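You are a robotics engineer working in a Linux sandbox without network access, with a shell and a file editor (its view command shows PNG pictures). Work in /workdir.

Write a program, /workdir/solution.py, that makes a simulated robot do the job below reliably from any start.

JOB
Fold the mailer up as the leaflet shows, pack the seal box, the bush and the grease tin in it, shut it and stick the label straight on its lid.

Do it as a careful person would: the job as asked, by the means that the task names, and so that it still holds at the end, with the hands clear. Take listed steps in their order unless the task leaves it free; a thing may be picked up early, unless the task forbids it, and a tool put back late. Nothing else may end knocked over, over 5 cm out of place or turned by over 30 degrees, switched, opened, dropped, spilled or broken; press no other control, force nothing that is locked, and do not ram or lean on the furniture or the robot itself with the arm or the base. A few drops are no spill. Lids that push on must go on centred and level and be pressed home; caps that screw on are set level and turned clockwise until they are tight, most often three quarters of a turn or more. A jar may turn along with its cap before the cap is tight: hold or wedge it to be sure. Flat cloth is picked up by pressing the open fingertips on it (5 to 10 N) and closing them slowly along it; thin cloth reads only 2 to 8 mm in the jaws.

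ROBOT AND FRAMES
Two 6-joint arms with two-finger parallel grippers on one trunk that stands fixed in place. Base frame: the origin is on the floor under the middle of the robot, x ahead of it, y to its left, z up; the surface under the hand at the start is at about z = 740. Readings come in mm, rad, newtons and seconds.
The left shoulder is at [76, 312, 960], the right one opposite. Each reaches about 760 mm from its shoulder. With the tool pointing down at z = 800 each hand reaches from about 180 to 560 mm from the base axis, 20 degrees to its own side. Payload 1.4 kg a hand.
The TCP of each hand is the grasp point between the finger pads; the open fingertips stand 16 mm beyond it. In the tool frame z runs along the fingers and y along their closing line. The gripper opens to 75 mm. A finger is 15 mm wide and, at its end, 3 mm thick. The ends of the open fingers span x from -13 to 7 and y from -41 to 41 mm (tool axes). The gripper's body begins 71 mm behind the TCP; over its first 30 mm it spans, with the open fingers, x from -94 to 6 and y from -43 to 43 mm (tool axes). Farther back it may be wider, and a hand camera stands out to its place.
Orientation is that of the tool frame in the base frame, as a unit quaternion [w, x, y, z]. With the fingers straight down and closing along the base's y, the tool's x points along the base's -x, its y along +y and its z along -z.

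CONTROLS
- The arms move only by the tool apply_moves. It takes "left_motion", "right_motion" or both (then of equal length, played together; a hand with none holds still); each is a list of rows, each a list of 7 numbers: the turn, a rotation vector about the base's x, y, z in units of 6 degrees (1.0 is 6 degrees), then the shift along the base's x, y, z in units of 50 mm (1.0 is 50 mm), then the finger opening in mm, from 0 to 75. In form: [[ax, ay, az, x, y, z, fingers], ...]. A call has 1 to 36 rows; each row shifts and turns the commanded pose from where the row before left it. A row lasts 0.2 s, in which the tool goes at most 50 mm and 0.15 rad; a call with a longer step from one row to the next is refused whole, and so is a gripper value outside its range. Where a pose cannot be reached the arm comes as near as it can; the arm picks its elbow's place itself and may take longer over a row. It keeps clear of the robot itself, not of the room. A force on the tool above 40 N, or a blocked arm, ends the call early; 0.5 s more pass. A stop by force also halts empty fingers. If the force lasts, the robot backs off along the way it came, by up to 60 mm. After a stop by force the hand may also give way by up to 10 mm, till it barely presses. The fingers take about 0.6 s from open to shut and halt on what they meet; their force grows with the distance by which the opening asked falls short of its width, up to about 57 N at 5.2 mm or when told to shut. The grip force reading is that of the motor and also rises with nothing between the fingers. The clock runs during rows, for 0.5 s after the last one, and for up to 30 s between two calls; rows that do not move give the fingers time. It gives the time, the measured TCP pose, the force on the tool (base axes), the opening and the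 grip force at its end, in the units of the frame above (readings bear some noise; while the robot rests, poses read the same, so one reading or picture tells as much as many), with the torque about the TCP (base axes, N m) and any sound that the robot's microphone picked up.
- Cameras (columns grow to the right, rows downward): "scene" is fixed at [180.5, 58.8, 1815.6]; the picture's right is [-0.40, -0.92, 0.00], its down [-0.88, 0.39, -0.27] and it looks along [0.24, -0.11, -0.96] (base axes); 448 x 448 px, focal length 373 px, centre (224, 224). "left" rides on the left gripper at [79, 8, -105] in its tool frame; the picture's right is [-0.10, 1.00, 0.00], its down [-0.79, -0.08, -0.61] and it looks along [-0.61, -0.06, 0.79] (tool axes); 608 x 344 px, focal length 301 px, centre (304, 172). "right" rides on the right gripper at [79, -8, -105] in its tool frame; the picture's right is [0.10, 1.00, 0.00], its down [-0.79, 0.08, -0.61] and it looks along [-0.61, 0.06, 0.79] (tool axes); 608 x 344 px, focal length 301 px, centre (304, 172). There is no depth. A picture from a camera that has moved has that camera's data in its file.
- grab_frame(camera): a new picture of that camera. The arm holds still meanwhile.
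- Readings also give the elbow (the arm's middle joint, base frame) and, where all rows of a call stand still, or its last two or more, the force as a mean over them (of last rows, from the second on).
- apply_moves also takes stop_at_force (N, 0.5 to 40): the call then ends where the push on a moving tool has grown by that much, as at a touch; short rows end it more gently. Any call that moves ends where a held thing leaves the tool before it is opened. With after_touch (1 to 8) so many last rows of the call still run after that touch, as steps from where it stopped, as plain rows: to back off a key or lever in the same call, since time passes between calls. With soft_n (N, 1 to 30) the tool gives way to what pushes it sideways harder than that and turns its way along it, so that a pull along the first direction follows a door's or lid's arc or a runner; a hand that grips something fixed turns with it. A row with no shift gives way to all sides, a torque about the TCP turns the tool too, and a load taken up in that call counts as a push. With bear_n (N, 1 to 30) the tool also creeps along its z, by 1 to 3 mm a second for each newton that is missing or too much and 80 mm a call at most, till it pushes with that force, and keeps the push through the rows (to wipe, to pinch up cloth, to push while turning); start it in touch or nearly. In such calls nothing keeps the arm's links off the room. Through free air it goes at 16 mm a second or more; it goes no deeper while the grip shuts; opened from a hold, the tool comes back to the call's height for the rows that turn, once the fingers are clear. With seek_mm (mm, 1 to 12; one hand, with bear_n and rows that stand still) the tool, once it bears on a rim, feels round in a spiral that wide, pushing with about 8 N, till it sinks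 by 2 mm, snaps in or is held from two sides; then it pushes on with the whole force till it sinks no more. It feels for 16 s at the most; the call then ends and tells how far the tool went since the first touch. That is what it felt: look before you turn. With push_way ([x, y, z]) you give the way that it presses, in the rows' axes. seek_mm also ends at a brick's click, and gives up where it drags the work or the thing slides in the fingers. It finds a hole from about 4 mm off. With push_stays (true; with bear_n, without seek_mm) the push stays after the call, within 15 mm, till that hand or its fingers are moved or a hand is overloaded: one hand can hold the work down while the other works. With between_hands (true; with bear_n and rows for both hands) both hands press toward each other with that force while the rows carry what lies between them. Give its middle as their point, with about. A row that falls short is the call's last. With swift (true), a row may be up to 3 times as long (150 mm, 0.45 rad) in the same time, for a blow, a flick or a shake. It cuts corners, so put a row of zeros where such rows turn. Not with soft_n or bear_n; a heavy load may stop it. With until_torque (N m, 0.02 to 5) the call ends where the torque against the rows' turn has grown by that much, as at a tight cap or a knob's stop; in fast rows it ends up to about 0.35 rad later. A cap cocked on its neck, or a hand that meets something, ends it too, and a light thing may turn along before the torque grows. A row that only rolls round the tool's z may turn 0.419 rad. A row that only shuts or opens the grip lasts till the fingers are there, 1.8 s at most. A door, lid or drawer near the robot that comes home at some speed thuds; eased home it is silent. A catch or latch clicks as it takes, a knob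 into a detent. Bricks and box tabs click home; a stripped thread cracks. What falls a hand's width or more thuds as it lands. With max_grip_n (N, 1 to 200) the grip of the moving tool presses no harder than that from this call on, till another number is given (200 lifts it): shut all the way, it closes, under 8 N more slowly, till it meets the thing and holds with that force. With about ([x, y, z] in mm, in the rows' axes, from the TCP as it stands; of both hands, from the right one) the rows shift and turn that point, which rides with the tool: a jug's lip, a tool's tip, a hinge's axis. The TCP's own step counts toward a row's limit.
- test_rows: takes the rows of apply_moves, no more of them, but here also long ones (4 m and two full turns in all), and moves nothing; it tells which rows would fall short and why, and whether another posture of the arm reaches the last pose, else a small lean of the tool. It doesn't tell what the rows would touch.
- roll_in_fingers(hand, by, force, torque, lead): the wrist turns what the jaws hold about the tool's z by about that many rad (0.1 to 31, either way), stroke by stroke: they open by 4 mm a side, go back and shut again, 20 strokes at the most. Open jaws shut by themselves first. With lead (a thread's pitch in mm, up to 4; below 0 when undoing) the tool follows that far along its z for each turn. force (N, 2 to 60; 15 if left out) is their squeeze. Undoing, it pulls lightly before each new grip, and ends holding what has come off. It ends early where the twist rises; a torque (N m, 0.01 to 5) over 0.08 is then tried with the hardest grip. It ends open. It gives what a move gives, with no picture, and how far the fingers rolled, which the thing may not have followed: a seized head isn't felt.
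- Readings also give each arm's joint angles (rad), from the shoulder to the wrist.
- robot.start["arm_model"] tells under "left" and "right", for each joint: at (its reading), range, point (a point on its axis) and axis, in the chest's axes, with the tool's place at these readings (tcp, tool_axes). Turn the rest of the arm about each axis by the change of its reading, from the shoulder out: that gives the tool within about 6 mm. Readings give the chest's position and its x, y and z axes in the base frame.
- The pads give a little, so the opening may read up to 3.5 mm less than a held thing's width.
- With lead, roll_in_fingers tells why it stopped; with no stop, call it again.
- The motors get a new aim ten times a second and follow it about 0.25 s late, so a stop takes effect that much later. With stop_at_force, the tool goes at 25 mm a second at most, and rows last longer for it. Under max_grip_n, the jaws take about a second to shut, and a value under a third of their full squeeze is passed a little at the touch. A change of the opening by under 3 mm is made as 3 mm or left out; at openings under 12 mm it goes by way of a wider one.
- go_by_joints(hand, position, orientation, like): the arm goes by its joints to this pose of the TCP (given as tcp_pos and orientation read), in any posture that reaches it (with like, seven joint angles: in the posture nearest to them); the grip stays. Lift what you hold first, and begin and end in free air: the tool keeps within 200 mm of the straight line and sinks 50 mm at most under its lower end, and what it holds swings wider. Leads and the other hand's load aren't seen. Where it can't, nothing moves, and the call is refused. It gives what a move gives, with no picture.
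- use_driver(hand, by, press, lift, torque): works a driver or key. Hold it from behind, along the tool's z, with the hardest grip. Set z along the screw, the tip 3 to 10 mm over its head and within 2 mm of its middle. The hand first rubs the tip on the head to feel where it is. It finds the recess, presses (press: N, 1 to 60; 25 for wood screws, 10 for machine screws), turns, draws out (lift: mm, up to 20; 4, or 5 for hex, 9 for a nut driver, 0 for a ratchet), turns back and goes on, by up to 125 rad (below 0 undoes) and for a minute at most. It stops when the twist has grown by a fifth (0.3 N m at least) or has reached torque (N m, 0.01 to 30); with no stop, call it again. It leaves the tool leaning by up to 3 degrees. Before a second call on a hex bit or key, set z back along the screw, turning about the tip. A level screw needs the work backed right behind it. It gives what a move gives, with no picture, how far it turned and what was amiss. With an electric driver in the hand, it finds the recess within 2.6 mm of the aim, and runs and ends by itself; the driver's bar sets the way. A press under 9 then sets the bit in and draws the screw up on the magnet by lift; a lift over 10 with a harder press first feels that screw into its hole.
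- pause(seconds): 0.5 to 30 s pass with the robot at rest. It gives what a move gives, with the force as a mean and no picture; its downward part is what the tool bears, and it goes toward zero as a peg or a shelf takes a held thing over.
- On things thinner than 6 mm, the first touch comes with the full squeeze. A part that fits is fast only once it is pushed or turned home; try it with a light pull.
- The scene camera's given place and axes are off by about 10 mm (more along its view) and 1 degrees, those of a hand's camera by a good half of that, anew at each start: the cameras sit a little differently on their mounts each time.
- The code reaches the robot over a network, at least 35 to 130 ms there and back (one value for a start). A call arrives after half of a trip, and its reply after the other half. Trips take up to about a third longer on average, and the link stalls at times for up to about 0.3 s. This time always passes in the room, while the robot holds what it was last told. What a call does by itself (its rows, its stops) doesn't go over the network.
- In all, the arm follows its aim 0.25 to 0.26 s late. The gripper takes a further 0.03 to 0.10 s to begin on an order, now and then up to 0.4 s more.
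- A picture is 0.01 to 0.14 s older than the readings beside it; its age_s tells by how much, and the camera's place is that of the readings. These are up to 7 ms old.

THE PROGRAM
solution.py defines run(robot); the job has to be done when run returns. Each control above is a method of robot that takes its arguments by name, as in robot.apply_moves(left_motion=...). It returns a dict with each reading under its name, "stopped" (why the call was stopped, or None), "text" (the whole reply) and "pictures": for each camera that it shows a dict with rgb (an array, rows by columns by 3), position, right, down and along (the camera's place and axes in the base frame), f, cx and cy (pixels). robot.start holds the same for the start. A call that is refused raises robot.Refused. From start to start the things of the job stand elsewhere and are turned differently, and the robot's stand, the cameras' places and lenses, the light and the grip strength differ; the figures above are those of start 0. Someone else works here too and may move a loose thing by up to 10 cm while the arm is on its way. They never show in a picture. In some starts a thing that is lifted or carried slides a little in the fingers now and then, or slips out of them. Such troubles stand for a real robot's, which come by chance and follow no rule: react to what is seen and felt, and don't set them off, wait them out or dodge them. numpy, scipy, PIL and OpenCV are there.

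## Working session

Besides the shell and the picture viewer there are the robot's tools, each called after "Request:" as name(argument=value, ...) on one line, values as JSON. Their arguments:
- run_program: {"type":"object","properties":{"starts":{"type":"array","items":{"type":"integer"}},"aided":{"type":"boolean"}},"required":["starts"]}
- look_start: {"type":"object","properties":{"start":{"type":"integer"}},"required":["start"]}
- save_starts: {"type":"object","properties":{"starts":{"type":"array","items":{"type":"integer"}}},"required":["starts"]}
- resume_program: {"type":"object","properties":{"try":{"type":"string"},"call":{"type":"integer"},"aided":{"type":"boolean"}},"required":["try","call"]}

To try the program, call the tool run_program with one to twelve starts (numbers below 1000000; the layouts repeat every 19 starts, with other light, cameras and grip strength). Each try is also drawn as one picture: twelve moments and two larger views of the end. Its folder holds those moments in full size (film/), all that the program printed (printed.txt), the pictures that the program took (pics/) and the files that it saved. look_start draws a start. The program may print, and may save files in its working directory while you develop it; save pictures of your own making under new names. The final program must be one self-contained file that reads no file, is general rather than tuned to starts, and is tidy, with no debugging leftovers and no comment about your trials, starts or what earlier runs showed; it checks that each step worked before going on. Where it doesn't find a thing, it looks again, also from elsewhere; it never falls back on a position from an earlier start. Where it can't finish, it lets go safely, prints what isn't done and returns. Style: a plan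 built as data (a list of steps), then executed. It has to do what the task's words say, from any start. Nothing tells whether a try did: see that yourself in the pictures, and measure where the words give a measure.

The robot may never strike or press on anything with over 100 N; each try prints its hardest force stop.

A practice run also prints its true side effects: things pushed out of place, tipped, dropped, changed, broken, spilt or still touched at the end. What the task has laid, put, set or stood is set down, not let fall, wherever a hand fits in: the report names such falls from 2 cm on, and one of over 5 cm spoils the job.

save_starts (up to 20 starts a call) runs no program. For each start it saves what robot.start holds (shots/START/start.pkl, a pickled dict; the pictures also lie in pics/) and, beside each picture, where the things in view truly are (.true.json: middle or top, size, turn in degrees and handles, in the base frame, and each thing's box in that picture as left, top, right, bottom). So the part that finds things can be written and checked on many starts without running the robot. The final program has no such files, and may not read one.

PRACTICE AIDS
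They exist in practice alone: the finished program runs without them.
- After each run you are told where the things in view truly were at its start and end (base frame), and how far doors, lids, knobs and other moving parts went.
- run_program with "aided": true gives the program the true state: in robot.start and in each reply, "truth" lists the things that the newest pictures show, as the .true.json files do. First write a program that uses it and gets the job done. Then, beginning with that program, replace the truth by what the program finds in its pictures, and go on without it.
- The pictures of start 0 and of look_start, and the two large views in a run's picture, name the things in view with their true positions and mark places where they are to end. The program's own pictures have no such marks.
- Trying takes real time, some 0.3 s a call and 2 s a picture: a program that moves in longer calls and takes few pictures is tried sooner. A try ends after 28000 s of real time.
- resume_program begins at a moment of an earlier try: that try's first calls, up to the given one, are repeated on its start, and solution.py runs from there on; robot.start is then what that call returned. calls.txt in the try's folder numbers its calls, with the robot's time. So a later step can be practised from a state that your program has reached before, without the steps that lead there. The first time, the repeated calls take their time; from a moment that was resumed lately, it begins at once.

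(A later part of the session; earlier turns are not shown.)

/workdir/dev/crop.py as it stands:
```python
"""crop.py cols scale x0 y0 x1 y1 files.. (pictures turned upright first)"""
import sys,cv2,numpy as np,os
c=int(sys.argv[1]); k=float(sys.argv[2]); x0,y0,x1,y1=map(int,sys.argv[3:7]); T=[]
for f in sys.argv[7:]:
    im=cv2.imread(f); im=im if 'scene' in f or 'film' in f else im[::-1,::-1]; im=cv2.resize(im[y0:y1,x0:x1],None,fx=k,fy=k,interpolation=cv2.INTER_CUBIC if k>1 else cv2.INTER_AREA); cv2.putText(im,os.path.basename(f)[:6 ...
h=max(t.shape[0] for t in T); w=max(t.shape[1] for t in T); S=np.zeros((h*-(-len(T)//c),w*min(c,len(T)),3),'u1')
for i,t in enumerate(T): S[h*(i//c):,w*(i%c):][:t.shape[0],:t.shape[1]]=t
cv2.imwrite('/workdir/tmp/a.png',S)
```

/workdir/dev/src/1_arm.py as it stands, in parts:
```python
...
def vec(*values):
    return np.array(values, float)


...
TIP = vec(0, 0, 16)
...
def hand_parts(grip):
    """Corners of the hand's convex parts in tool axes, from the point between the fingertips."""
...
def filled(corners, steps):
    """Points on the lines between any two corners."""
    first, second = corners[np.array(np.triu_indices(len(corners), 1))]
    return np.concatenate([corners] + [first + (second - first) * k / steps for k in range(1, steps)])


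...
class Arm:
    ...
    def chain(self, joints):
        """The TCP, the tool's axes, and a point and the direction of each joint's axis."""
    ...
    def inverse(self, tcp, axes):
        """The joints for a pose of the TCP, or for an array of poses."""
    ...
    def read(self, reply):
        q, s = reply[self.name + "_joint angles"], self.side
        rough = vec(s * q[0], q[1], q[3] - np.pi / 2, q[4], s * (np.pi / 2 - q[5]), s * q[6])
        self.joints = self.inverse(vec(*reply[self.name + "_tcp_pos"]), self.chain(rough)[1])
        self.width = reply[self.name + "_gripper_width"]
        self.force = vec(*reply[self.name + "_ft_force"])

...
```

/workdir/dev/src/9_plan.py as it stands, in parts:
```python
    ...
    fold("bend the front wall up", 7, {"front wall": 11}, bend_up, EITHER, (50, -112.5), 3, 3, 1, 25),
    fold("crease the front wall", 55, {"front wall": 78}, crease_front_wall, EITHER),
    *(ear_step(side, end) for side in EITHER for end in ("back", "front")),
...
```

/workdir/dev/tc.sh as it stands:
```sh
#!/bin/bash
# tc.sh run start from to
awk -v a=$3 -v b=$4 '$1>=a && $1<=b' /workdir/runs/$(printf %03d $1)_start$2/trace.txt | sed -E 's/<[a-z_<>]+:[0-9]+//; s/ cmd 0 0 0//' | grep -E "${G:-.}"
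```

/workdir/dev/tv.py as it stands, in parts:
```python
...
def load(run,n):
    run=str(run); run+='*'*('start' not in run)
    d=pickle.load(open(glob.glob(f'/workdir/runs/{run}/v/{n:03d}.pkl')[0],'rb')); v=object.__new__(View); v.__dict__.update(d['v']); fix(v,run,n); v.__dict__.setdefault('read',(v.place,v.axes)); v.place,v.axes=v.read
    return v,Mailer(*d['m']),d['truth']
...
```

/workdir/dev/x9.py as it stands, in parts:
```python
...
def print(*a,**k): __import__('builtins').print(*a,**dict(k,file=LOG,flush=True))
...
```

```bash
cd /workdir; cat > /tmp/a.py <<'EOF'
__name__='x'
exec(open('dev/tk.py').read())
stalk=np.linspace((0,0,-150),(80,0,-131),12)
parts=[filled(p,8) for p in hand_parts(75)]; lab=np.concatenate([[k]*len(p) for k,p in enumerate(parts)]); C=np.concatenate(parts)
lab=np.array([0,1,0,1,2,3,4])[lab]
B=[b for b in B if abs(b[2][1])<330]; FREE=[b for b in FREE if abs(b[2][1])<330]
PB=np.array([C@R.T+t for s,R,t,g in B],'f4'); PF=np.array([C@R.T+t for s,R,t,g in FREE],'f4')
def box(a,b): return np.hypot(a.clip(0),b.clip(0))+np.maximum(a,b).clip(max=0)
def dist(P,x):
    X,Y,Z=P[...,0],abs(P[...,1]),P[...,2]
    return np.array([box(X-x[0],np.maximum(x[1]-Z,Z-x[2])),box(np.hypot(X-60,Y-300)-x[3],Z-1000),box(X-x[4],Z-950)])-x[5:][lab]
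def f(x): return np.r_[dist(PB,x).min((0,2)),dist(PF,x).min((0,2)).clip(max=0),x[5:]*.2]
r=least_squares(f,np.r_[160,800,835,55,60,8,0,0,0,10.],loss='soft_l1',f_scale=2,max_nfev=15,diff_step=1e-3); x=r.x; print(round(r.cost),x)
d=dist(PB,x); T={}
for k in range(len(B)):
    i,j=np.unravel_index(d[:,k].argmin(),d[:,k].shape); T.setdefault((int(i),int(lab[j])),[]).append(round(d[i,k,j]))
    if abs(d[i,k,j])>8:
        s,R,t,g=B[k]; q=A[s].inverse(t-R@TIP,R); _,_,P,Dr=A[s].chain(q); print(i,lab[j],round(d[i,k,j]),C[j]+TIP,PB[k,j],'P3',P[3],'P4',P[4],Dr[4])
for k in sorted(T): print(k,len(T[k]),np.percentile(T[k],[0,10,50,90,100]))
print(np.sort(dist(PF,x).min((0,2)))[:6])
EOF
time python3 /tmp/a.py | tail -50
```

```text
0 1 15 [  7.   48.  -34.5] [ 160.1 -140.4  795.4] P3 [ 282.4 -158.1  970. ] P4 [ 261.6 -171.4  900.2] [ 0.8  0.5 -0.3]
0 0 18 [-7.  37.5 16. ] [ 132.3 -260.5  863.2] P3 [ 274.6 -209.7 1077.1] P4 [ 246.2 -221.6 1009.9] [ 0.8  0.4 -0.4]
0 0 14 [ 5.2 40.5 16. ] [162.9 -10.8 858.9] P3 [ 367.1  -16.5 1000.3] P4 [332.3 -48.6 943.5] [ 0.6  0.5 -0.6]
0 0 12 [ 7.  37.5 16. ] [ 129.  -100.3  857.1] P3 [ 159.4 -112.1 1118.5] P4 [ 167.   -97.7 1046.3] [0.5 0.9 0.2]
0 4 8 [  96.   20. -130.] [167.4  72.8 824.3] P3 [244.8 -42.5 943.4] P4 [275.   -0.3 890.6] [0.4 0.6 0.7]
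0 0 15 [  7.  -40.5  16. ] [164.   28.4 804.5] P3 [347.1  25.2 968.6] P4 [332.3   8.5 898. ] [ 0.6  0.7 -0.3]
0 0 13 [  7.   40.9 -12. ] [161.6  59.4 794.4] P3 [270.1  -4.  979.4] P4 [267.1  -8.3 905.6] [ 0.6  0.8 -0.1]
0 4 -11 [  96.   20. -100.] [ 129.2 -179.2  844.3] P3 [ 313.2 -190.2  964.4] P4 [ 267.8 -209.8  909.3] [ 0.7  0.3 -0.7]
1 4 26 [  81.  -20. -100.] [  71.1 -226.6  918.3] P3 [ 206.7 -161.  1064.2] P4 [ 181.5 -184.9  998.9] [ 0.6  0.6 -0.5]
0 4 -11 [  96.   20. -130.] [ 148.5 -397.6  819.7] P3 [ 206.6 -325.8  994.1] P4 [ 226.  -329.2  922.8] [ 0.9 -0.2  0.3]
0 1 15 [  7.  -57.  -51.4] [159.9 -19.6 854.1] P3 [ 180.4  -20.7 1057.7] P4 [189.5   0.6 987.4] [0.4 0.9 0.3]
0 0 15 [  7.  -46.5 -12. ] [ 163.3 -202.1  833.5] P3 [ 214.  -158.6 1062.5] P4 [ 214.5 -158.2  988.5] [0.7 0.7 0. ]
0 0 -14 [  7.  -43.5   2. ] [135.1 -43.9 823.1] P3 [ 237.8 -117.2 1026. ] P4 [ 241.6 -113.3  952.2] [0.7 0.7 0.1]
0 0 -11 [ -7.  -37.5  16. ] [ 132.9 -179.4  834.7] P3 [ 179.5 -236.  1083.6] P4 [ 180.5 -235.5 1009.6] [0.9 0.5 0. ]
0 0 -13 [  7.  -40.5  16. ] [ 135.5 -284.1  826.1] P3 [ 346.2 -404.4  928.1] P4 [ 291.1 -384.3  882.9] [ 0.6 -0.2 -0.8]
1 4 10 [  96.   15. -130.] [ 117.8 -289.  1000.2] P3 [ 220.  -284.3 1146.8] P4 [ 241.6 -282.1 1076.1] [1.  0.1 0.3]
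0 0 13 [ 7. 45. -5.] [ 161.9 -130.6  855.6] P3 [ 111.  -200.6 1088.9] P4 [ 121.9 -179.3 1018.9] [0.4 0.8 0.3]
0 1 -9 [-46.5  49.5 -23.2] [136.3 -76.6 819.4] P3 [274.9 -78.5 975.8] P4 [259.9 -94.  905. ] [ 0.7  0.7 -0.3]
0 0 8 [  7.   46.5 -12. ] [156.8 144.5 844.6] P3 [ 165.    53.8 1068.7] P4 [172.2  77.9 999.2] [0.3 0.9 0.3]
0 0 -17 [ 5.2 40.5 16. ] [ 131.9 -228.1  828.7] P3 [ 224.6 -137.4 1059.2] P4 [ 209.9 -151.9  988.1] [ 0.7  0.7 -0.3]
0 4 11 [  81.  -20. -130.] [169.4  21.3 788.8] P3 [211.9  12.7 982.4] P4 [219.4  28.2 910.4] [0.4 0.9 0.2]
0 0 -18 [ 7.  42.8  5.5] [ 130.7 -160.3  824.7] P3 [ 235.4 -155.4 1052.9] P4 [ 231.1 -158.9  979.1] [ 0.8  0.6 -0.1]
0 2 18 [  7.  -59.5 -57. ] [164.4  35.6 857. ] P3 [ 203.    98.  1044.5] P4 [205.4  94.6 970.6] [ 0.6 -0.8  0.1]
0 0 -12 [-19.  -43.5   2. ] [136.7 287.2 830.6] P3 [ 199.8  304.4 1070.5] P4 [189.6 304.1 997.2] [ 1.   0.  -0.1]
0 4 8 [  96.   20. -130.] [167.5  62.4 820.9] P3 [138.2 209.  973. ] P4 [170.3 171.6 917.8] [ 0.5 -0.6  0.7]
0 4 -13 [  96.  -20. -100.] [146.4 171.6 828.7] P3 [265.  109.9 971.3] P4 [269.9 105.3 897.6] [ 0.7 -0.7  0.1]
0 0 10 [  7.  -40.5  16. ] [158.9 -41.2 807.7] P3 [ 291.   -33.8 1028.3] P4 [279.7 -17.5 957.1] [ 0.5 -0.8 -0.3]
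0 0 15 [-7. 39. 16.] [163.2  68.8 859.7] P3 [ 319.1   -0.8 1053.1] P4 [297.1  24.7 987.2] [ 0.6 -0.7 -0.5]
0 2 11 [  7.  -59.5 -78.5] [157.3 -22.2 849.7] P3 [ 221.2  -63.8 1021.5] P4 [207.5 -32.9 955.7] [ 0.4 -0.8 -0.5]
0 0 -11 [ 7.  44.2 -1.5] [137.1 307.1 818.3] P3 [332.  319.7 972.3] P4 [287.5 316.5 913.3] [ 0.8  0.1 -0.6]
0 1 16 [  7.   51.  -28.9] [159.1 160.5 857.4] P3 [ 129.6  172.1 1078.5] P4 [ 144.3  145.2 1011.2] [ 0.4 -0.8  0.4]
1 2 9 [  7.  -59.5 -83.9] [ 95.2 273.7 990.5] P3 [ 152.7  228.5 1149.4] P4 [ 154.6  227.1 1075.5] [ 0.8 -0.6  0. ]
0 0 -13 [-22.  -44.2  -1.5] [135.2 141.  830.9] P3 [ 158.2  137.9 1073.9] P4 [ 162.7  130.5 1000.4] [ 0.5 -0.8  0.1]
0 0 -10 [ 7. 42.  9.] [138.8  58.  818.1] P3 [273.6 162.6 970.3] P4 [272.5 163.3 896.3] [ 0.8 -0.5 -0. ]
0 0 -10 [  5.2 -40.5  16. ] [139.  194.3 834.4] P3 [322.8  60.2 970.3] P4 [281.7  97.7 921.5] [ 0.5 -0.4 -0.8]
0 0 10 [  7.  -37.5  16. ] [136.4 118.2 855.5] P3 [ 229.7  105.1 1099.4] P4 [ 227.   108.1 1025.5] [ 0.7 -0.8 -0.1]
1 4 -12 [  96.  -20. -130.] [ 95.8 305.9 983.4] P3 [ 144.9  231.6 1137.6] P4 [ 167.9  213.  1069.8] [ 0.7 -0.6  0.4]
0 4 -12 [  96.   -20.  -126.2] [147.3 421.8 842.8] P3 [ 194.7  328.  1018.1] P4 [199.1 328.9 944.2] [1.  0.2 0.1]
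0 0 14 [  7.  -39.8   9. ] [162.3 -79.2 793.5] P3 [246.9  26.7 998.2] P4 [253.8  16.7 925.2] [ 0.6 -0.8  0.2]
0 0 28 [  7.  -37.5  16. ] [138.1 -48.2 873.2] P3 [ 301.4   -8.8 1046.5] P4 [297.2  -3.5 972.8] [ 0.6 -0.8 -0.1]
(0, 0) 49 [-18.  -12.2   1.   14.2  28. ]
(0, 1) 10 [-9.  -8.1  0.  15.1 16. ]
(0, 2) 66 [-8.  -5.   0.   4.5 18. ]
(0, 3) 9 [-3.  -3.  -1.   2.2  7. ]
(0, 4) 45 [-13.   -7.6   1.    6.   11. ]
(1, 2) 2 [2.  2.7 5.5 8.3 9. ]
(1, 3) 1 [6. 6. 6. 6. 6.]
(1, 4) 10 [-12.   -5.7   1.   11.6  26. ]
(2, 4) 1 [3. 3. 3. 3. 3.]
[-20.3 -10.9 -10.3  -8.2  -7.8  -3.6]
real	0m6.520s
user	0m6.051s
sys	0m0.658s
```

```bash
cd /workdir; sed -i 's/hand_parts(75)/hand_parts(0)/; s/,.P3.,P\[3\],.P4.,P\[4\],Dr\[4\])/,R[:,2])/' /tmp/a.py; python3 /tmp/a.py > /tmp/o; head -22 /tmp/o; tail -10 /tmp/o
```

```text
663 [ 165.7  795.3  856.7   54.4 -117.    -1.4   -0.3   -7.   -11.6   -5.2]
0 4 -12 [  96.   20. -130.] [ 148.5 -397.6  819.7] [ 0.3  0.4 -0.9]
1 4 10 [  96.   15. -130.] [ 117.8 -289.  1000.2] [ 0.3  0.1 -1. ]
0 4 12 [  77.2  -20.  -130. ] [171.5  20.7 791.8] [ 0.8 -0.2 -0.6]
0 4 -14 [  96.  -20. -100.] [146.4 171.6 828.7] [-0.4 -0.5 -0.8]
0 3 10 [ -11.    24.8 -187.5] [163.7  66.6 852.3] [ 0.7 -0.5 -0.5]
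1 2 10 [  7.  -43.  -89.2] [111.3 275.3 996.8] [ 0.1  0.  -1. ]
0 4 9 [  66.   20. -130.] [ 158.  -105.9  791.4] [ 0.8  0.1 -0.6]
1 4 -12 [  96.   -20.  -126.2] [ 97.2 305.3 980. ] [ 0.4 -0.2 -0.9]
0 4 -12 [  96.   -20.  -118.8] [148.4 418.5 836.2] [ 0.1 -0.4 -0.9]
(0, 0) 40 [-2. -1.  0.  1.  7.]
(0, 1) 20 [-2.  -1.   0.   1.2  5. ]
(0, 2) 71 [-7. -3.  0.  5.  7.]
(0, 3) 9 [-4.  -4.   0.   2.8 10. ]
(0, 4) 41 [-14.  -7.   0.   6.  12.]
(1, 2) 2 [ 1.   1.9  5.5  9.1 10. ]
(1, 3) 1 [6. 6. 6. 6. 6.]
(1, 4) 9 [-12.   -7.2  -2.    6.8  10. ]
[-5.9 -3.4 -2.5 -2.3 -1.2 -0.7]
0 4 -12 [  96.   -20.  -118.8] [148.4 418.5 836.2] [ 0.1 -0.4 -0.9]
(0, 0) 40 [-2. -1.  0.  1.  7.]
(0, 1) 20 [-2.  -1.   0.   1.2  5. ]
(0, 2) 71 [-7. -3.  0.  5.  7.]
(0, 3) 9 [-4.  -4.   0.   2.8 10. ]
(0, 4) 41 [-14.  -7.   0.   6.  12.]
(1, 2) 2 [ 1.   1.9  5.5  9.1 10. ]
(1, 3) 1 [6. 6. 6. 6. 6.]
(1, 4) 9 [-12.   -7.2  -2.    6.8  10. ]
[-5.9 -3.4 -2.5 -2.3 -1.2 -0.7]
```

```bash
cd /workdir; cat > /tmp/a.py <<'EOF'
__name__='x'
exec(open('dev/tk.py').read())
for side,R,y,z,xs,grip,t in pickle.load(open('runs/076_start0/trunk.pkl','rb')):
    m=re.search(r'\(row (\d+): ([^;]*); short by ([\d.]+)',t)
    if m and 'body' in m[2] and z>660 and y in(0,-250,-310,-340): B.append((side,R,vec(xs[int(m[1])-1]+float(m[3]),y,z),grip))
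parts=[filled(p,8) for p in hand_parts(0)[:6]]; lab=np.concatenate([[k]*len(p) for k,p in enumerate(parts)]); C=np.concatenate(parts)
lab=np.r_[np.array([0,1,0,1,2,3,4])[lab],4]
B=[b for b in B if abs(b[2][1])<345]; FREE=[b for b in FREE if abs(b[2][1])<330]
def pts(L): return np.array([C@R.T+t for s,R,t,g in L]),np.array([R*(1,s,1) for s,R,t,g in L]),np.array([t for s,R,t,g in L])
PB,PF=pts(B),pts(FREE)
def box(a,b): return np.hypot(a.clip(0),b.clip(0))+np.maximum(a,b).clip(max=0)
def dist(P,x):
    P=np.concatenate([P[0],(P[1]@(x[10:13]-TIP)+P[2])[:,None]],1)
    X,Y,Z=P[...,0],abs(P[...,1]),P[...,2]
    return np.array([box(box(X-x[0],Y-x[13]),np.maximum(x[1]-Z,Z-x[2])),box(np.hypot(X-60,Y-300)-x[3],Z-x[14]),box(X-x[4],Z-950)])-x[5:10][lab]
def f(x): return np.r_[dist(PB,x).min((0,2)),dist(PF,x).min((0,2)).clip(max=0)]
r=least_squares(f,np.r_[155,805,847,50,50,10,10,3,0,35,79,-8,-115,400,990],loss='soft_l1',f_scale=2,max_nfev=15,diff_step=1e-3); x=r.x; print(round(r.cost),x)
d=dist(PB,x); T={}
for k in range(len(B)):
    i,j=np.unravel_index(d[:,k].argmin(),d[:,k].shape); T.setdefault((int(i),int(lab[j])),[]).append(round(d[i,k,j]))
for k in sorted(T): print(k,len(T[k]),np.percentile(T[k],[0,10,50,90,100]))
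print(np.sort(dist(PF,x).min((0,2)))[:6])
EOF
python3 /tmp/a.py; grep -n "TRUNK" dev/src/*.py
```

```text
732 [ 168.8  781.9  863.1   59.5 -275.8   -5.2   -4.4  -10.6  -16.1    8.5   90.2   -7.1 -120.8  408.6 1025.6]
(0, 0) 46 [-2. -1.  0.  1.  6.]
(0, 1) 20 [-2.  -1.   0.   3.1  5. ]
(0, 2) 79 [-8. -3.  0.  5.  7.]
(0, 3) 8 [-3.  -3.   1.   4.1  9. ]
(0, 4) 57 [-5.  -3.   0.   2.4  8. ]
(1, 2) 2 [-5.  -3.7  1.5  6.7  8. ]
(1, 3) 1 [-6. -6. -6. -6. -6.]
(1, 4) 32 [-13.   -8.9   0.    9.8  14. ]
[-6.5 -5.7 -4.  -3.5 -2.4 -2. ]
dev/src/1_arm.py:115:TRUNK = block((0, 150), (-450, 450), (840, 893))
dev/src/1_arm.py:116:TRUNK_FRONT = block((110, 130, 150), np.arange(-450, 451, 10), np.linspace(840, 893, 5))
dev/src/1_arm.py:117:TRUNK_MARGIN = 4
dev/src/1_arm.py:231:                   hand_gap(way, TRUNK_FRONT), hand_gap(self.told(way), TRUNK_FRONT) - TRUNK_MARGIN)
dev/src/2_things.py:153:        solid[tuple(slice(low, high + 1) for low, high in self.cells(TRUNK_FRONT[[0, -1]]))] = True
dev/src/3_cell.py:116:        view = View(picture, place, axes, [part for part in self.hands() if norm(part.mean(0) - place) > 40] + [TRUNK])
dev/src/3_cell.py:123:        return View(picture, vec(*picture["position"]), axes, self.hands() + [TRUNK])
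dev/src/8_place.py:59:        told = np.concatenate([hand_points(cell.arms[side].told(way)) - (TRUNK_MARGIN, 0, 0)
```

```bash
cd /workdir; for s in 0 16 17 6; do G='click|sound' W=100 dev/lg.py 74 $s; done; grep -h "out of reach" runs/074_start17/log.txt | head -1;  for a in "1 185 189" "1 200 206" "12 242 249" "16 189 197" "17 205 212" "17 227 236"; do echo "## $a"; G='crease_front' dev/tc.sh 74 $a | sed 's/crease_front_wall/cfw/' | cut -c1-110; done; G=aim dev/lg.py 74 1:183:249 12:240:292 16:187:237 17:203:254
```

```text
#### 0 
!! 378 [heard: click, click]
!! 437 [heard: click, click]
#### 16 
!! 391 [heard: click, click]
!! 451 [heard: click, click]
#### 17 
!! 448 [heard: click, click]
!! 523 [heard: click, click]
#### 6 

  !! 623 ["left hand out of reach, approached as far as the arm can: row 6 (row 6: the arm would meet the robot's body; short by 15.0 mm and 0.052 rad)"]
## 1 185 189
186 cfw:15 r at 33 15 -7 err 5 -10 -14 cmd 0 0 -22 F -3 2 -29 w 36 g 0
186 cfw:15 L at -40 -106 29 err 0 -1 1 F -1 1 0 w 30 g 0
188 cfw:18 r at 24 23 8 err -4 -2 0 cmd 0 0 -22 F -1 2 -2 w 36 g 0
188 cfw:18 L at -41 -108 11 err 3 -13 1 cmd 0 3 3 F 0 0 -2 w 30 g 0
## 1 200 206
200 cfw:15 R at 42 -107 30 err 1 -1 2 F -1 -1 0 w 30 g 0
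200 cfw:15 l at -31 17 -2 err -3 -8 -9 cmd 0 0 -22 F 2 1 -28 w 36 g 0
202 cfw:18 R at 42 -94 18 err 2 2 7 cmd 0 3 3 F -2 4 0 w 30 g 2
202 cfw:18 l at -31 17 -2 err -3 -8 -9 cmd 0 0 -22 F 1 1 -28 w 36 g 0
## 12 242 249
243 cfw:15 R at 39 -106 29 err -2 0 1 F 0 0 0 w 30 g 0
243 cfw:15 l at -30 20 -1 err -2 -5 -8 cmd 0 0 -22 F 3 0 -26 w 36 g 0
245 cfw:18 R at 43 -97 20 err -2 3 5 cmd 0 3 3 F -1 3 0 w 30 g 1
245 cfw:18 l at -30 20 -1 err -2 -5 -8 cmd 0 0 -22 F 2 1 -27 w 36 g 0
## 16 189 197
190 cfw:15 r at 34 16 -1 err 6 -9 -8 cmd 0 0 -22 F -4 3 -29 w 36 g 0
190 cfw:15 L at -40 -109 27 err 0 -3 -1 F 0 -1 1 w 30 g 0
192 cfw:18 r at 24 25 11 err -4 0 3 cmd 0 0 -22 F 0 1 -1 w 36 g 0
192 cfw:18 L at -39 -102 14 err -1 -5 3 cmd 0 3 3 F 0 0 0 w 30 g 0
193 cfw:18 R at 33 19 0 err 5 -6 -8 cmd 0 0 -22 F -5 4 -33 w 36 g 0
193 cfw:18 l at -39 -102 14 err 0 0 0 cmd 0 3 3 F 0 1 0 w 30 g 0
194 cfw:18 r at 33 19 -1 err 5 -6 -8 cmd 0 0 -22 F -4 5 -30 w 36 g 0
194 cfw:18 L at -38 -96 15 err 0 1 4 cmd 0 3 3 F 1 5 -2 w 30 g 3
## 17 205 212
206 cfw:15 r at 31 15 -5 err 3 -10 -12 cmd 0 0 -22 F -2 1 -27 w 36 g 0
206 cfw:15 L at -43 -107 28 err -2 -1 0 F -1 1 -1 w 30 g 0
208 cfw:18 r at 31 16 -5 err 3 -9 -12 cmd 0 0 -22 F -3 0 -30 w 36 g 0
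208 cfw:18 L at -41 -100 10 err 0 -9 0 cmd 0 3 3 F 3 12 -12 w 30 g 2
## 17 227 236
228 cfw:15 r at 31 14 -5 err 3 -11 -12 cmd 0 0 -22 F -1 2 -30 w 36 g 0
228 cfw:15 L at -41 -106 27 err -1 -1 -1 F 0 1 0 w 30 g 0
230 cfw:18 r at 31 14 -5 err 3 -11 -12 cmd 0 0 -22 F -1 1 -29 w 36 g 0
230 cfw:18 L at -40 -98 10 err 0 -8 0 cmd 0 3 3 F 3 14 -15 w 30 g 2
#### 1 
aim l [-1 0 0] 0.3
aim r [-2 0 1] 0.3
aim r [-1 1 1] 0.3
#### 12 
aim r [1 -4 4] 0.1
aim r [3 -5 4] 0.3
#### 16 
aim l [4 -1 1] 0.5
aim l [1 0 1] 0.5
#### 17 
aim l [2 5 0] 0.3
aim l [2 5 0] 0.4
```

```bash
cd /workdir; cat > dev/pw.sh <<'EOF'
#!/bin/bash
r=$1; shift; for s in "$@"; do echo -n "$s:"; grep pinch_up /workdir/runs/0${r}_start$s/trace.txt | awk '{split($2,a,"[:<]"); if(a[2]==5) printf "\n   %s %s:",$1,$3; else if(a[2]<16&&a[2]>9) printf " %s/%s",$(NF-2),$NF}'; echo; done
EOF
chmod +x dev/pw.sh; dev/pw.sh 74 0 1 6 8 10 12 16 17;  dev/tc.sh 74 6 425 465 | grep -v "^[0-9]* [^ ]* l " | cut -c1-110
```

```text
0:
   84 R: 72/9 72/16 71/13 70/15 68/10 55/6
   169 L: 72/10 72/8 71/15 71/11 70/14 69/10
1:
   73 R: 66/14 66/14 66/12 64/10 34/0
   82 R: 69/14 69/13 68/10 67/10 59/4 52/13
   150 L: 70/9 69/15 69/13 68/11 42/0
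   159 L: 68/16 68/14 68/13 67/10 57/12
   168 L: 66/11 66/10 65/14 64/11 58/7
6:
   73 R: 68/14 68/13 68/10 67/13 36/0
   82 R: 65/11 65/10 64/15 64/10 43/0
   91 R: 64/13 64/12 64/9 54/16
   203 L: 69/9 69/16 68/14 68/11 45/0
   212 L: 66/13 65/12 65/10 63/10 56/14
   221 L: 66/13 65/13 65/10 63/9 56/16
8:
   62 L: 70/13 69/13 69/9 68/12 20/0
   71 L: 55/14 55/14
   79 L: 52/11 52/11
   110 R: 71/14 71/13 70/15 68/13 63/9 54/6
   162 L:
   174 L:
   186 L:
   198 L:
10:
   62 L: 65/14 65/13 65/10 63/12 48/0
   71 L: 66/13 66/12 65/16 61/10 40/0
   80 L: 46/9 0/35
   94 L: 67/14 67/13 66/9 65/11 55/5
   103 L: 63/12 63/11
   109 L: 69/12 68/10 68/14 66/11 59/8 52/15
   177 L: 70/10 70/9 69/14 69/11 59/0
   186 L: 64/10 63/15
   192 L: 65/15 65/13 65/10 64/15 63/11 55/10
12:
   73 L: 70/10 70/10 69/14 64/9 53/4
   82 L: 59/10 59/9
   88 L: 65/14 65/13 65/10 56/8
   104 L: 71/14 70/13 70/16 68/9 59/4 52/15
   190 L: 67/9 67/15 67/14 66/11 39/0
   199 L: 65/14 64/12 64/11 63/9 56/11
   208 L: 64/10 64/9 64/15 63/12 56/5
16:
   73 R: 70/12 70/11 70/15 69/10 66/9 59/6
   171 R: 70/11 70/11 70/15 69/13 68/9 67/9
17:
   84 R: 67/10 67/17 66/15 65/10 62/9 52/14
   187 L: 68/16 68/16 68/13 67/10 66/12 61/8
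425 home:3 R at 162 -85 215 err -1 2 0 F 1 -4 -2 w 75 g 0
425 home:3 L at -138 -85 216 err -1 1 1 F 0 0 0 w 75 g 0
426 press_ears:13 L at -70 2 89 err 0 0 1 F 0 -1 0 w 63 g 0
428 press_ears:15 L at -72 -1 48 err 0 -3 -3 cmd 0 0 -9 F 1 -1 -10 w 25 g 0
429 clear_wing:5 R at 178 10 129 err 0 -2 -2 F 1 -2 0 w 0 g 45
430 roll_side:11 R at 168 -3 79 err 1 0 -1 F 0 1 -1 w 0 g 44
431 sweep:5 R at 127 -5 100 err -1 -1 1 cmd -1 0 0 F 0 -1 0 w 0 g 44
432 sweep:5 R at 100 -7 101 err -1 -2 0 cmd -1 0 0 F -1 0 1 w 0 g 45
433 sweep:5 R at 82 -6 94 err 4 -2 -1 cmd -1 0 0 F -2 1 0 w 14 g 0
434 sweep:5 R at 80 -4 87 err 5 -2 1 cmd -1 0 -1 F -3 2 -1 w 32 g 0
435 sweep:5 R at 77 -5 80 err 2 -2 -2 cmd -1 0 -2 F -2 4 -3 w 41 g 0
436 sweep:5 R at 78 -5 70 err -1 -2 -1 cmd 0 0 -2 F -2 2 -2 w 62 g 0
437 sweep:5 R at 80 -6 59 err -1 -2 0 cmd 0 0 -2 F -1 2 -3 w 70 g 0
438 sweep:5 R at 83 -6 47 err 4 -2 -1 cmd 1 0 -2 F 0 0 -2 w 62 g 0
439 sweep:5 R at 81 -7 42 err 3 -2 -2 cmd 1 0 -2 F 0 1 -2 w 54 g 0
440 roll_side:13 R at 79 -5 41 err 3 1 7 cmd 1 0 -1 F 0 1 -4 w 29 g 1
441 latch_side:4 R at 77 -9 10 err -1 -3 0 F 1 0 0 w 29 g 0
442 latch_side:5 R at 84 -8 9 err -3 -2 -1 F 1 0 -2 w 9 g 30
443 latch_side:9 R at 84 -8 10 err -3 -2 0 F 1 0 1 w 22 g 1
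444 latch_side:4 R at 76 -7 29 err -2 -1 -1 F 0 1 0 w 28 g 1
445 latch_side:5 R at 83 -7 30 err -4 -1 0 F 2 0 -1 w 9 g 32
446 latch_side:8 R at 85 -12 23 err -2 -6 3 cmd 0 0 -16 F 0 3 -25 w 9 g 32
447 latch_side:9 R at 86 -12 12 err -1 -6 -8 F 1 1 1 w 22 g 0
448 latch_side:4 R at 78 -9 14 err 0 -3 -4 F 0 1 0 w 28 g 0
449 latch_side:5 R at 82 -8 15 err -5 -2 -3 F 2 0 0 w 8 g 41
450 latch_side:8 R at 84 -14 8 err -3 -8 -2 cmd 0 0 -16 F 1 3 -25 w 8 g 41
451 latch_side:9 R at 86 -9 10 err -1 -3 0 F -2 2 -1 w 22 g 0
452 latch_side:4 R at 76 -7 29 err -2 -1 -1 F 1 0 -1 w 28 g 0
453 latch_side:5 R at 82 -6 30 err -5 0 0 F 2 0 0 w 9 g 23
454 latch_side:8 R at 83 -12 23 err -4 -6 3 cmd 0 0 -16 F 0 4 -25 w 9 g 22
455 latch_side:9 R at 87 -12 10 err 0 -6 -10 F -2 3 1 w 22 g 0
456 latch_side:4 R at 80 -11 13 err 2 -5 -5 F 0 1 0 w 29 g 1
457 latch_side:5 R at 81 -10 13 err -6 -4 -5 F 3 0 0 w 8 g 58
458 latch_side:8 R at 82 -15 4 err -5 -9 -6 cmd 0 0 -16 F 1 1 -21 w 9 g 10
459 latch_side:9 R at 84 -9 10 err -3 -3 0 F 1 1 -1 w 22 g 1
460 latch_side:4 R at 74 -7 28 err -4 -1 -2 F 1 0 2 w 28 g 1
461 latch_side:5 R at 81 -6 29 err -6 0 -1 F 1 0 0 w 9 g 22
462 latch_side:8 R at 81 -11 22 err -6 -5 2 cmd 0 0 -16 F 0 4 -24 w 9 g 22
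463 latch_side:9 R at 85 -12 10 err -2 -6 -10 F 0 0 0 w 23 g 0
464 let_go:1 R at 85 -11 88 err -2 -5 -2 F 0 2 1 w 23 g 0
465 let_go:1 L at -72 3 113 err -1 1 2 F 1 -3 1 w 25 g 0
```

```bash
cd /workdir; ls runs/074_start12/v | grep png | awk -F_ '$1>=548 && $1<=575' | tr '\n' ' '; echo; ls runs/074_start17/v | grep png | awk -F_ '$1>=590 && $1<=604' | tr '\n' ' '; cd runs; ../dev/crop.py 3 0.7 0 0 608 344 074_start12/v/{551,552,554,555,559,561}_*.png 074_start17/v/{594,595,597,598,602}_*.png
```

```text
551_right.png 552_left.png 554_right.png 555_left.png 556_scene.png 559_left.png 561_left.png 563_left.png 565_left.png 567_left.png 569_left.png 571_left.png 573_right.png 575_right.png 
594_right.png 595_left.png 597_right.png 598_left.png 599_scene.png 602_left.png 604_left.png bash: ../dev/crop.py: Permission denied
```

View /workdir/tmp/a.png

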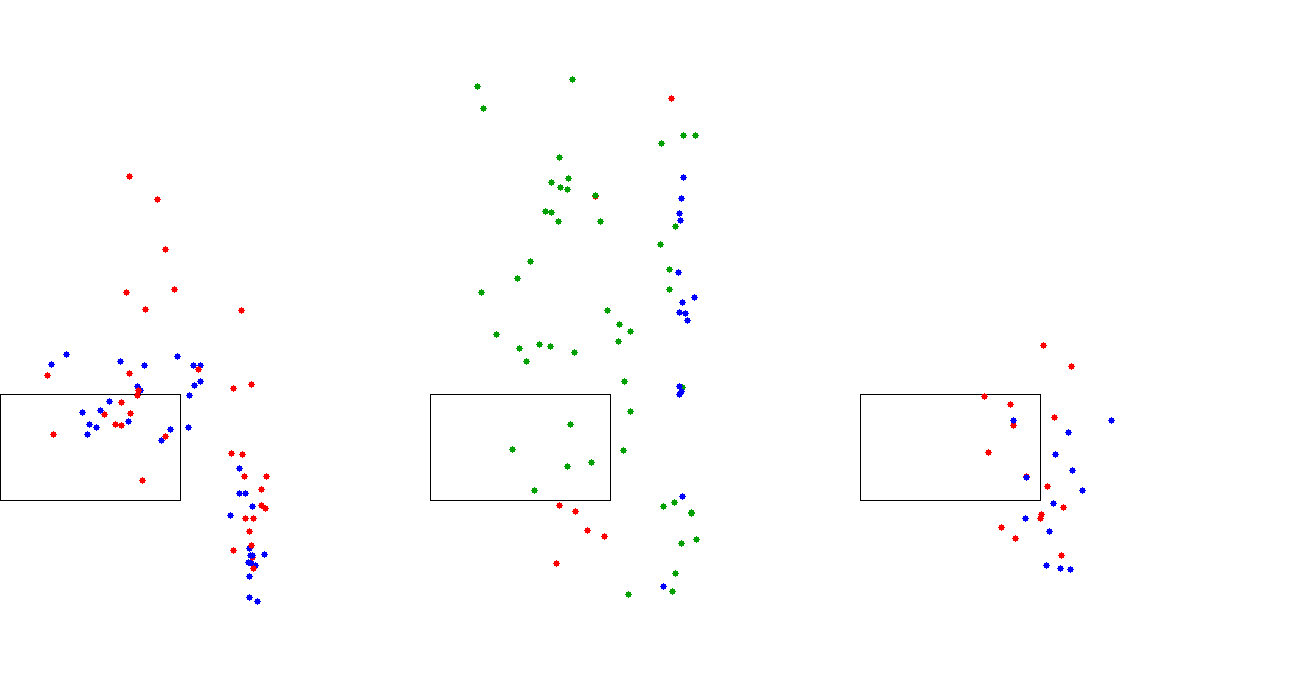

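```bash
cd /workdir; python3 dev/crop.py 3 0.7 0 0 608 344 runs/074_start12/v/{551,554,555,559,561}_*.png runs/074_start17/v/{594,595,597,598}_*.png
```

```text
(no output)
```

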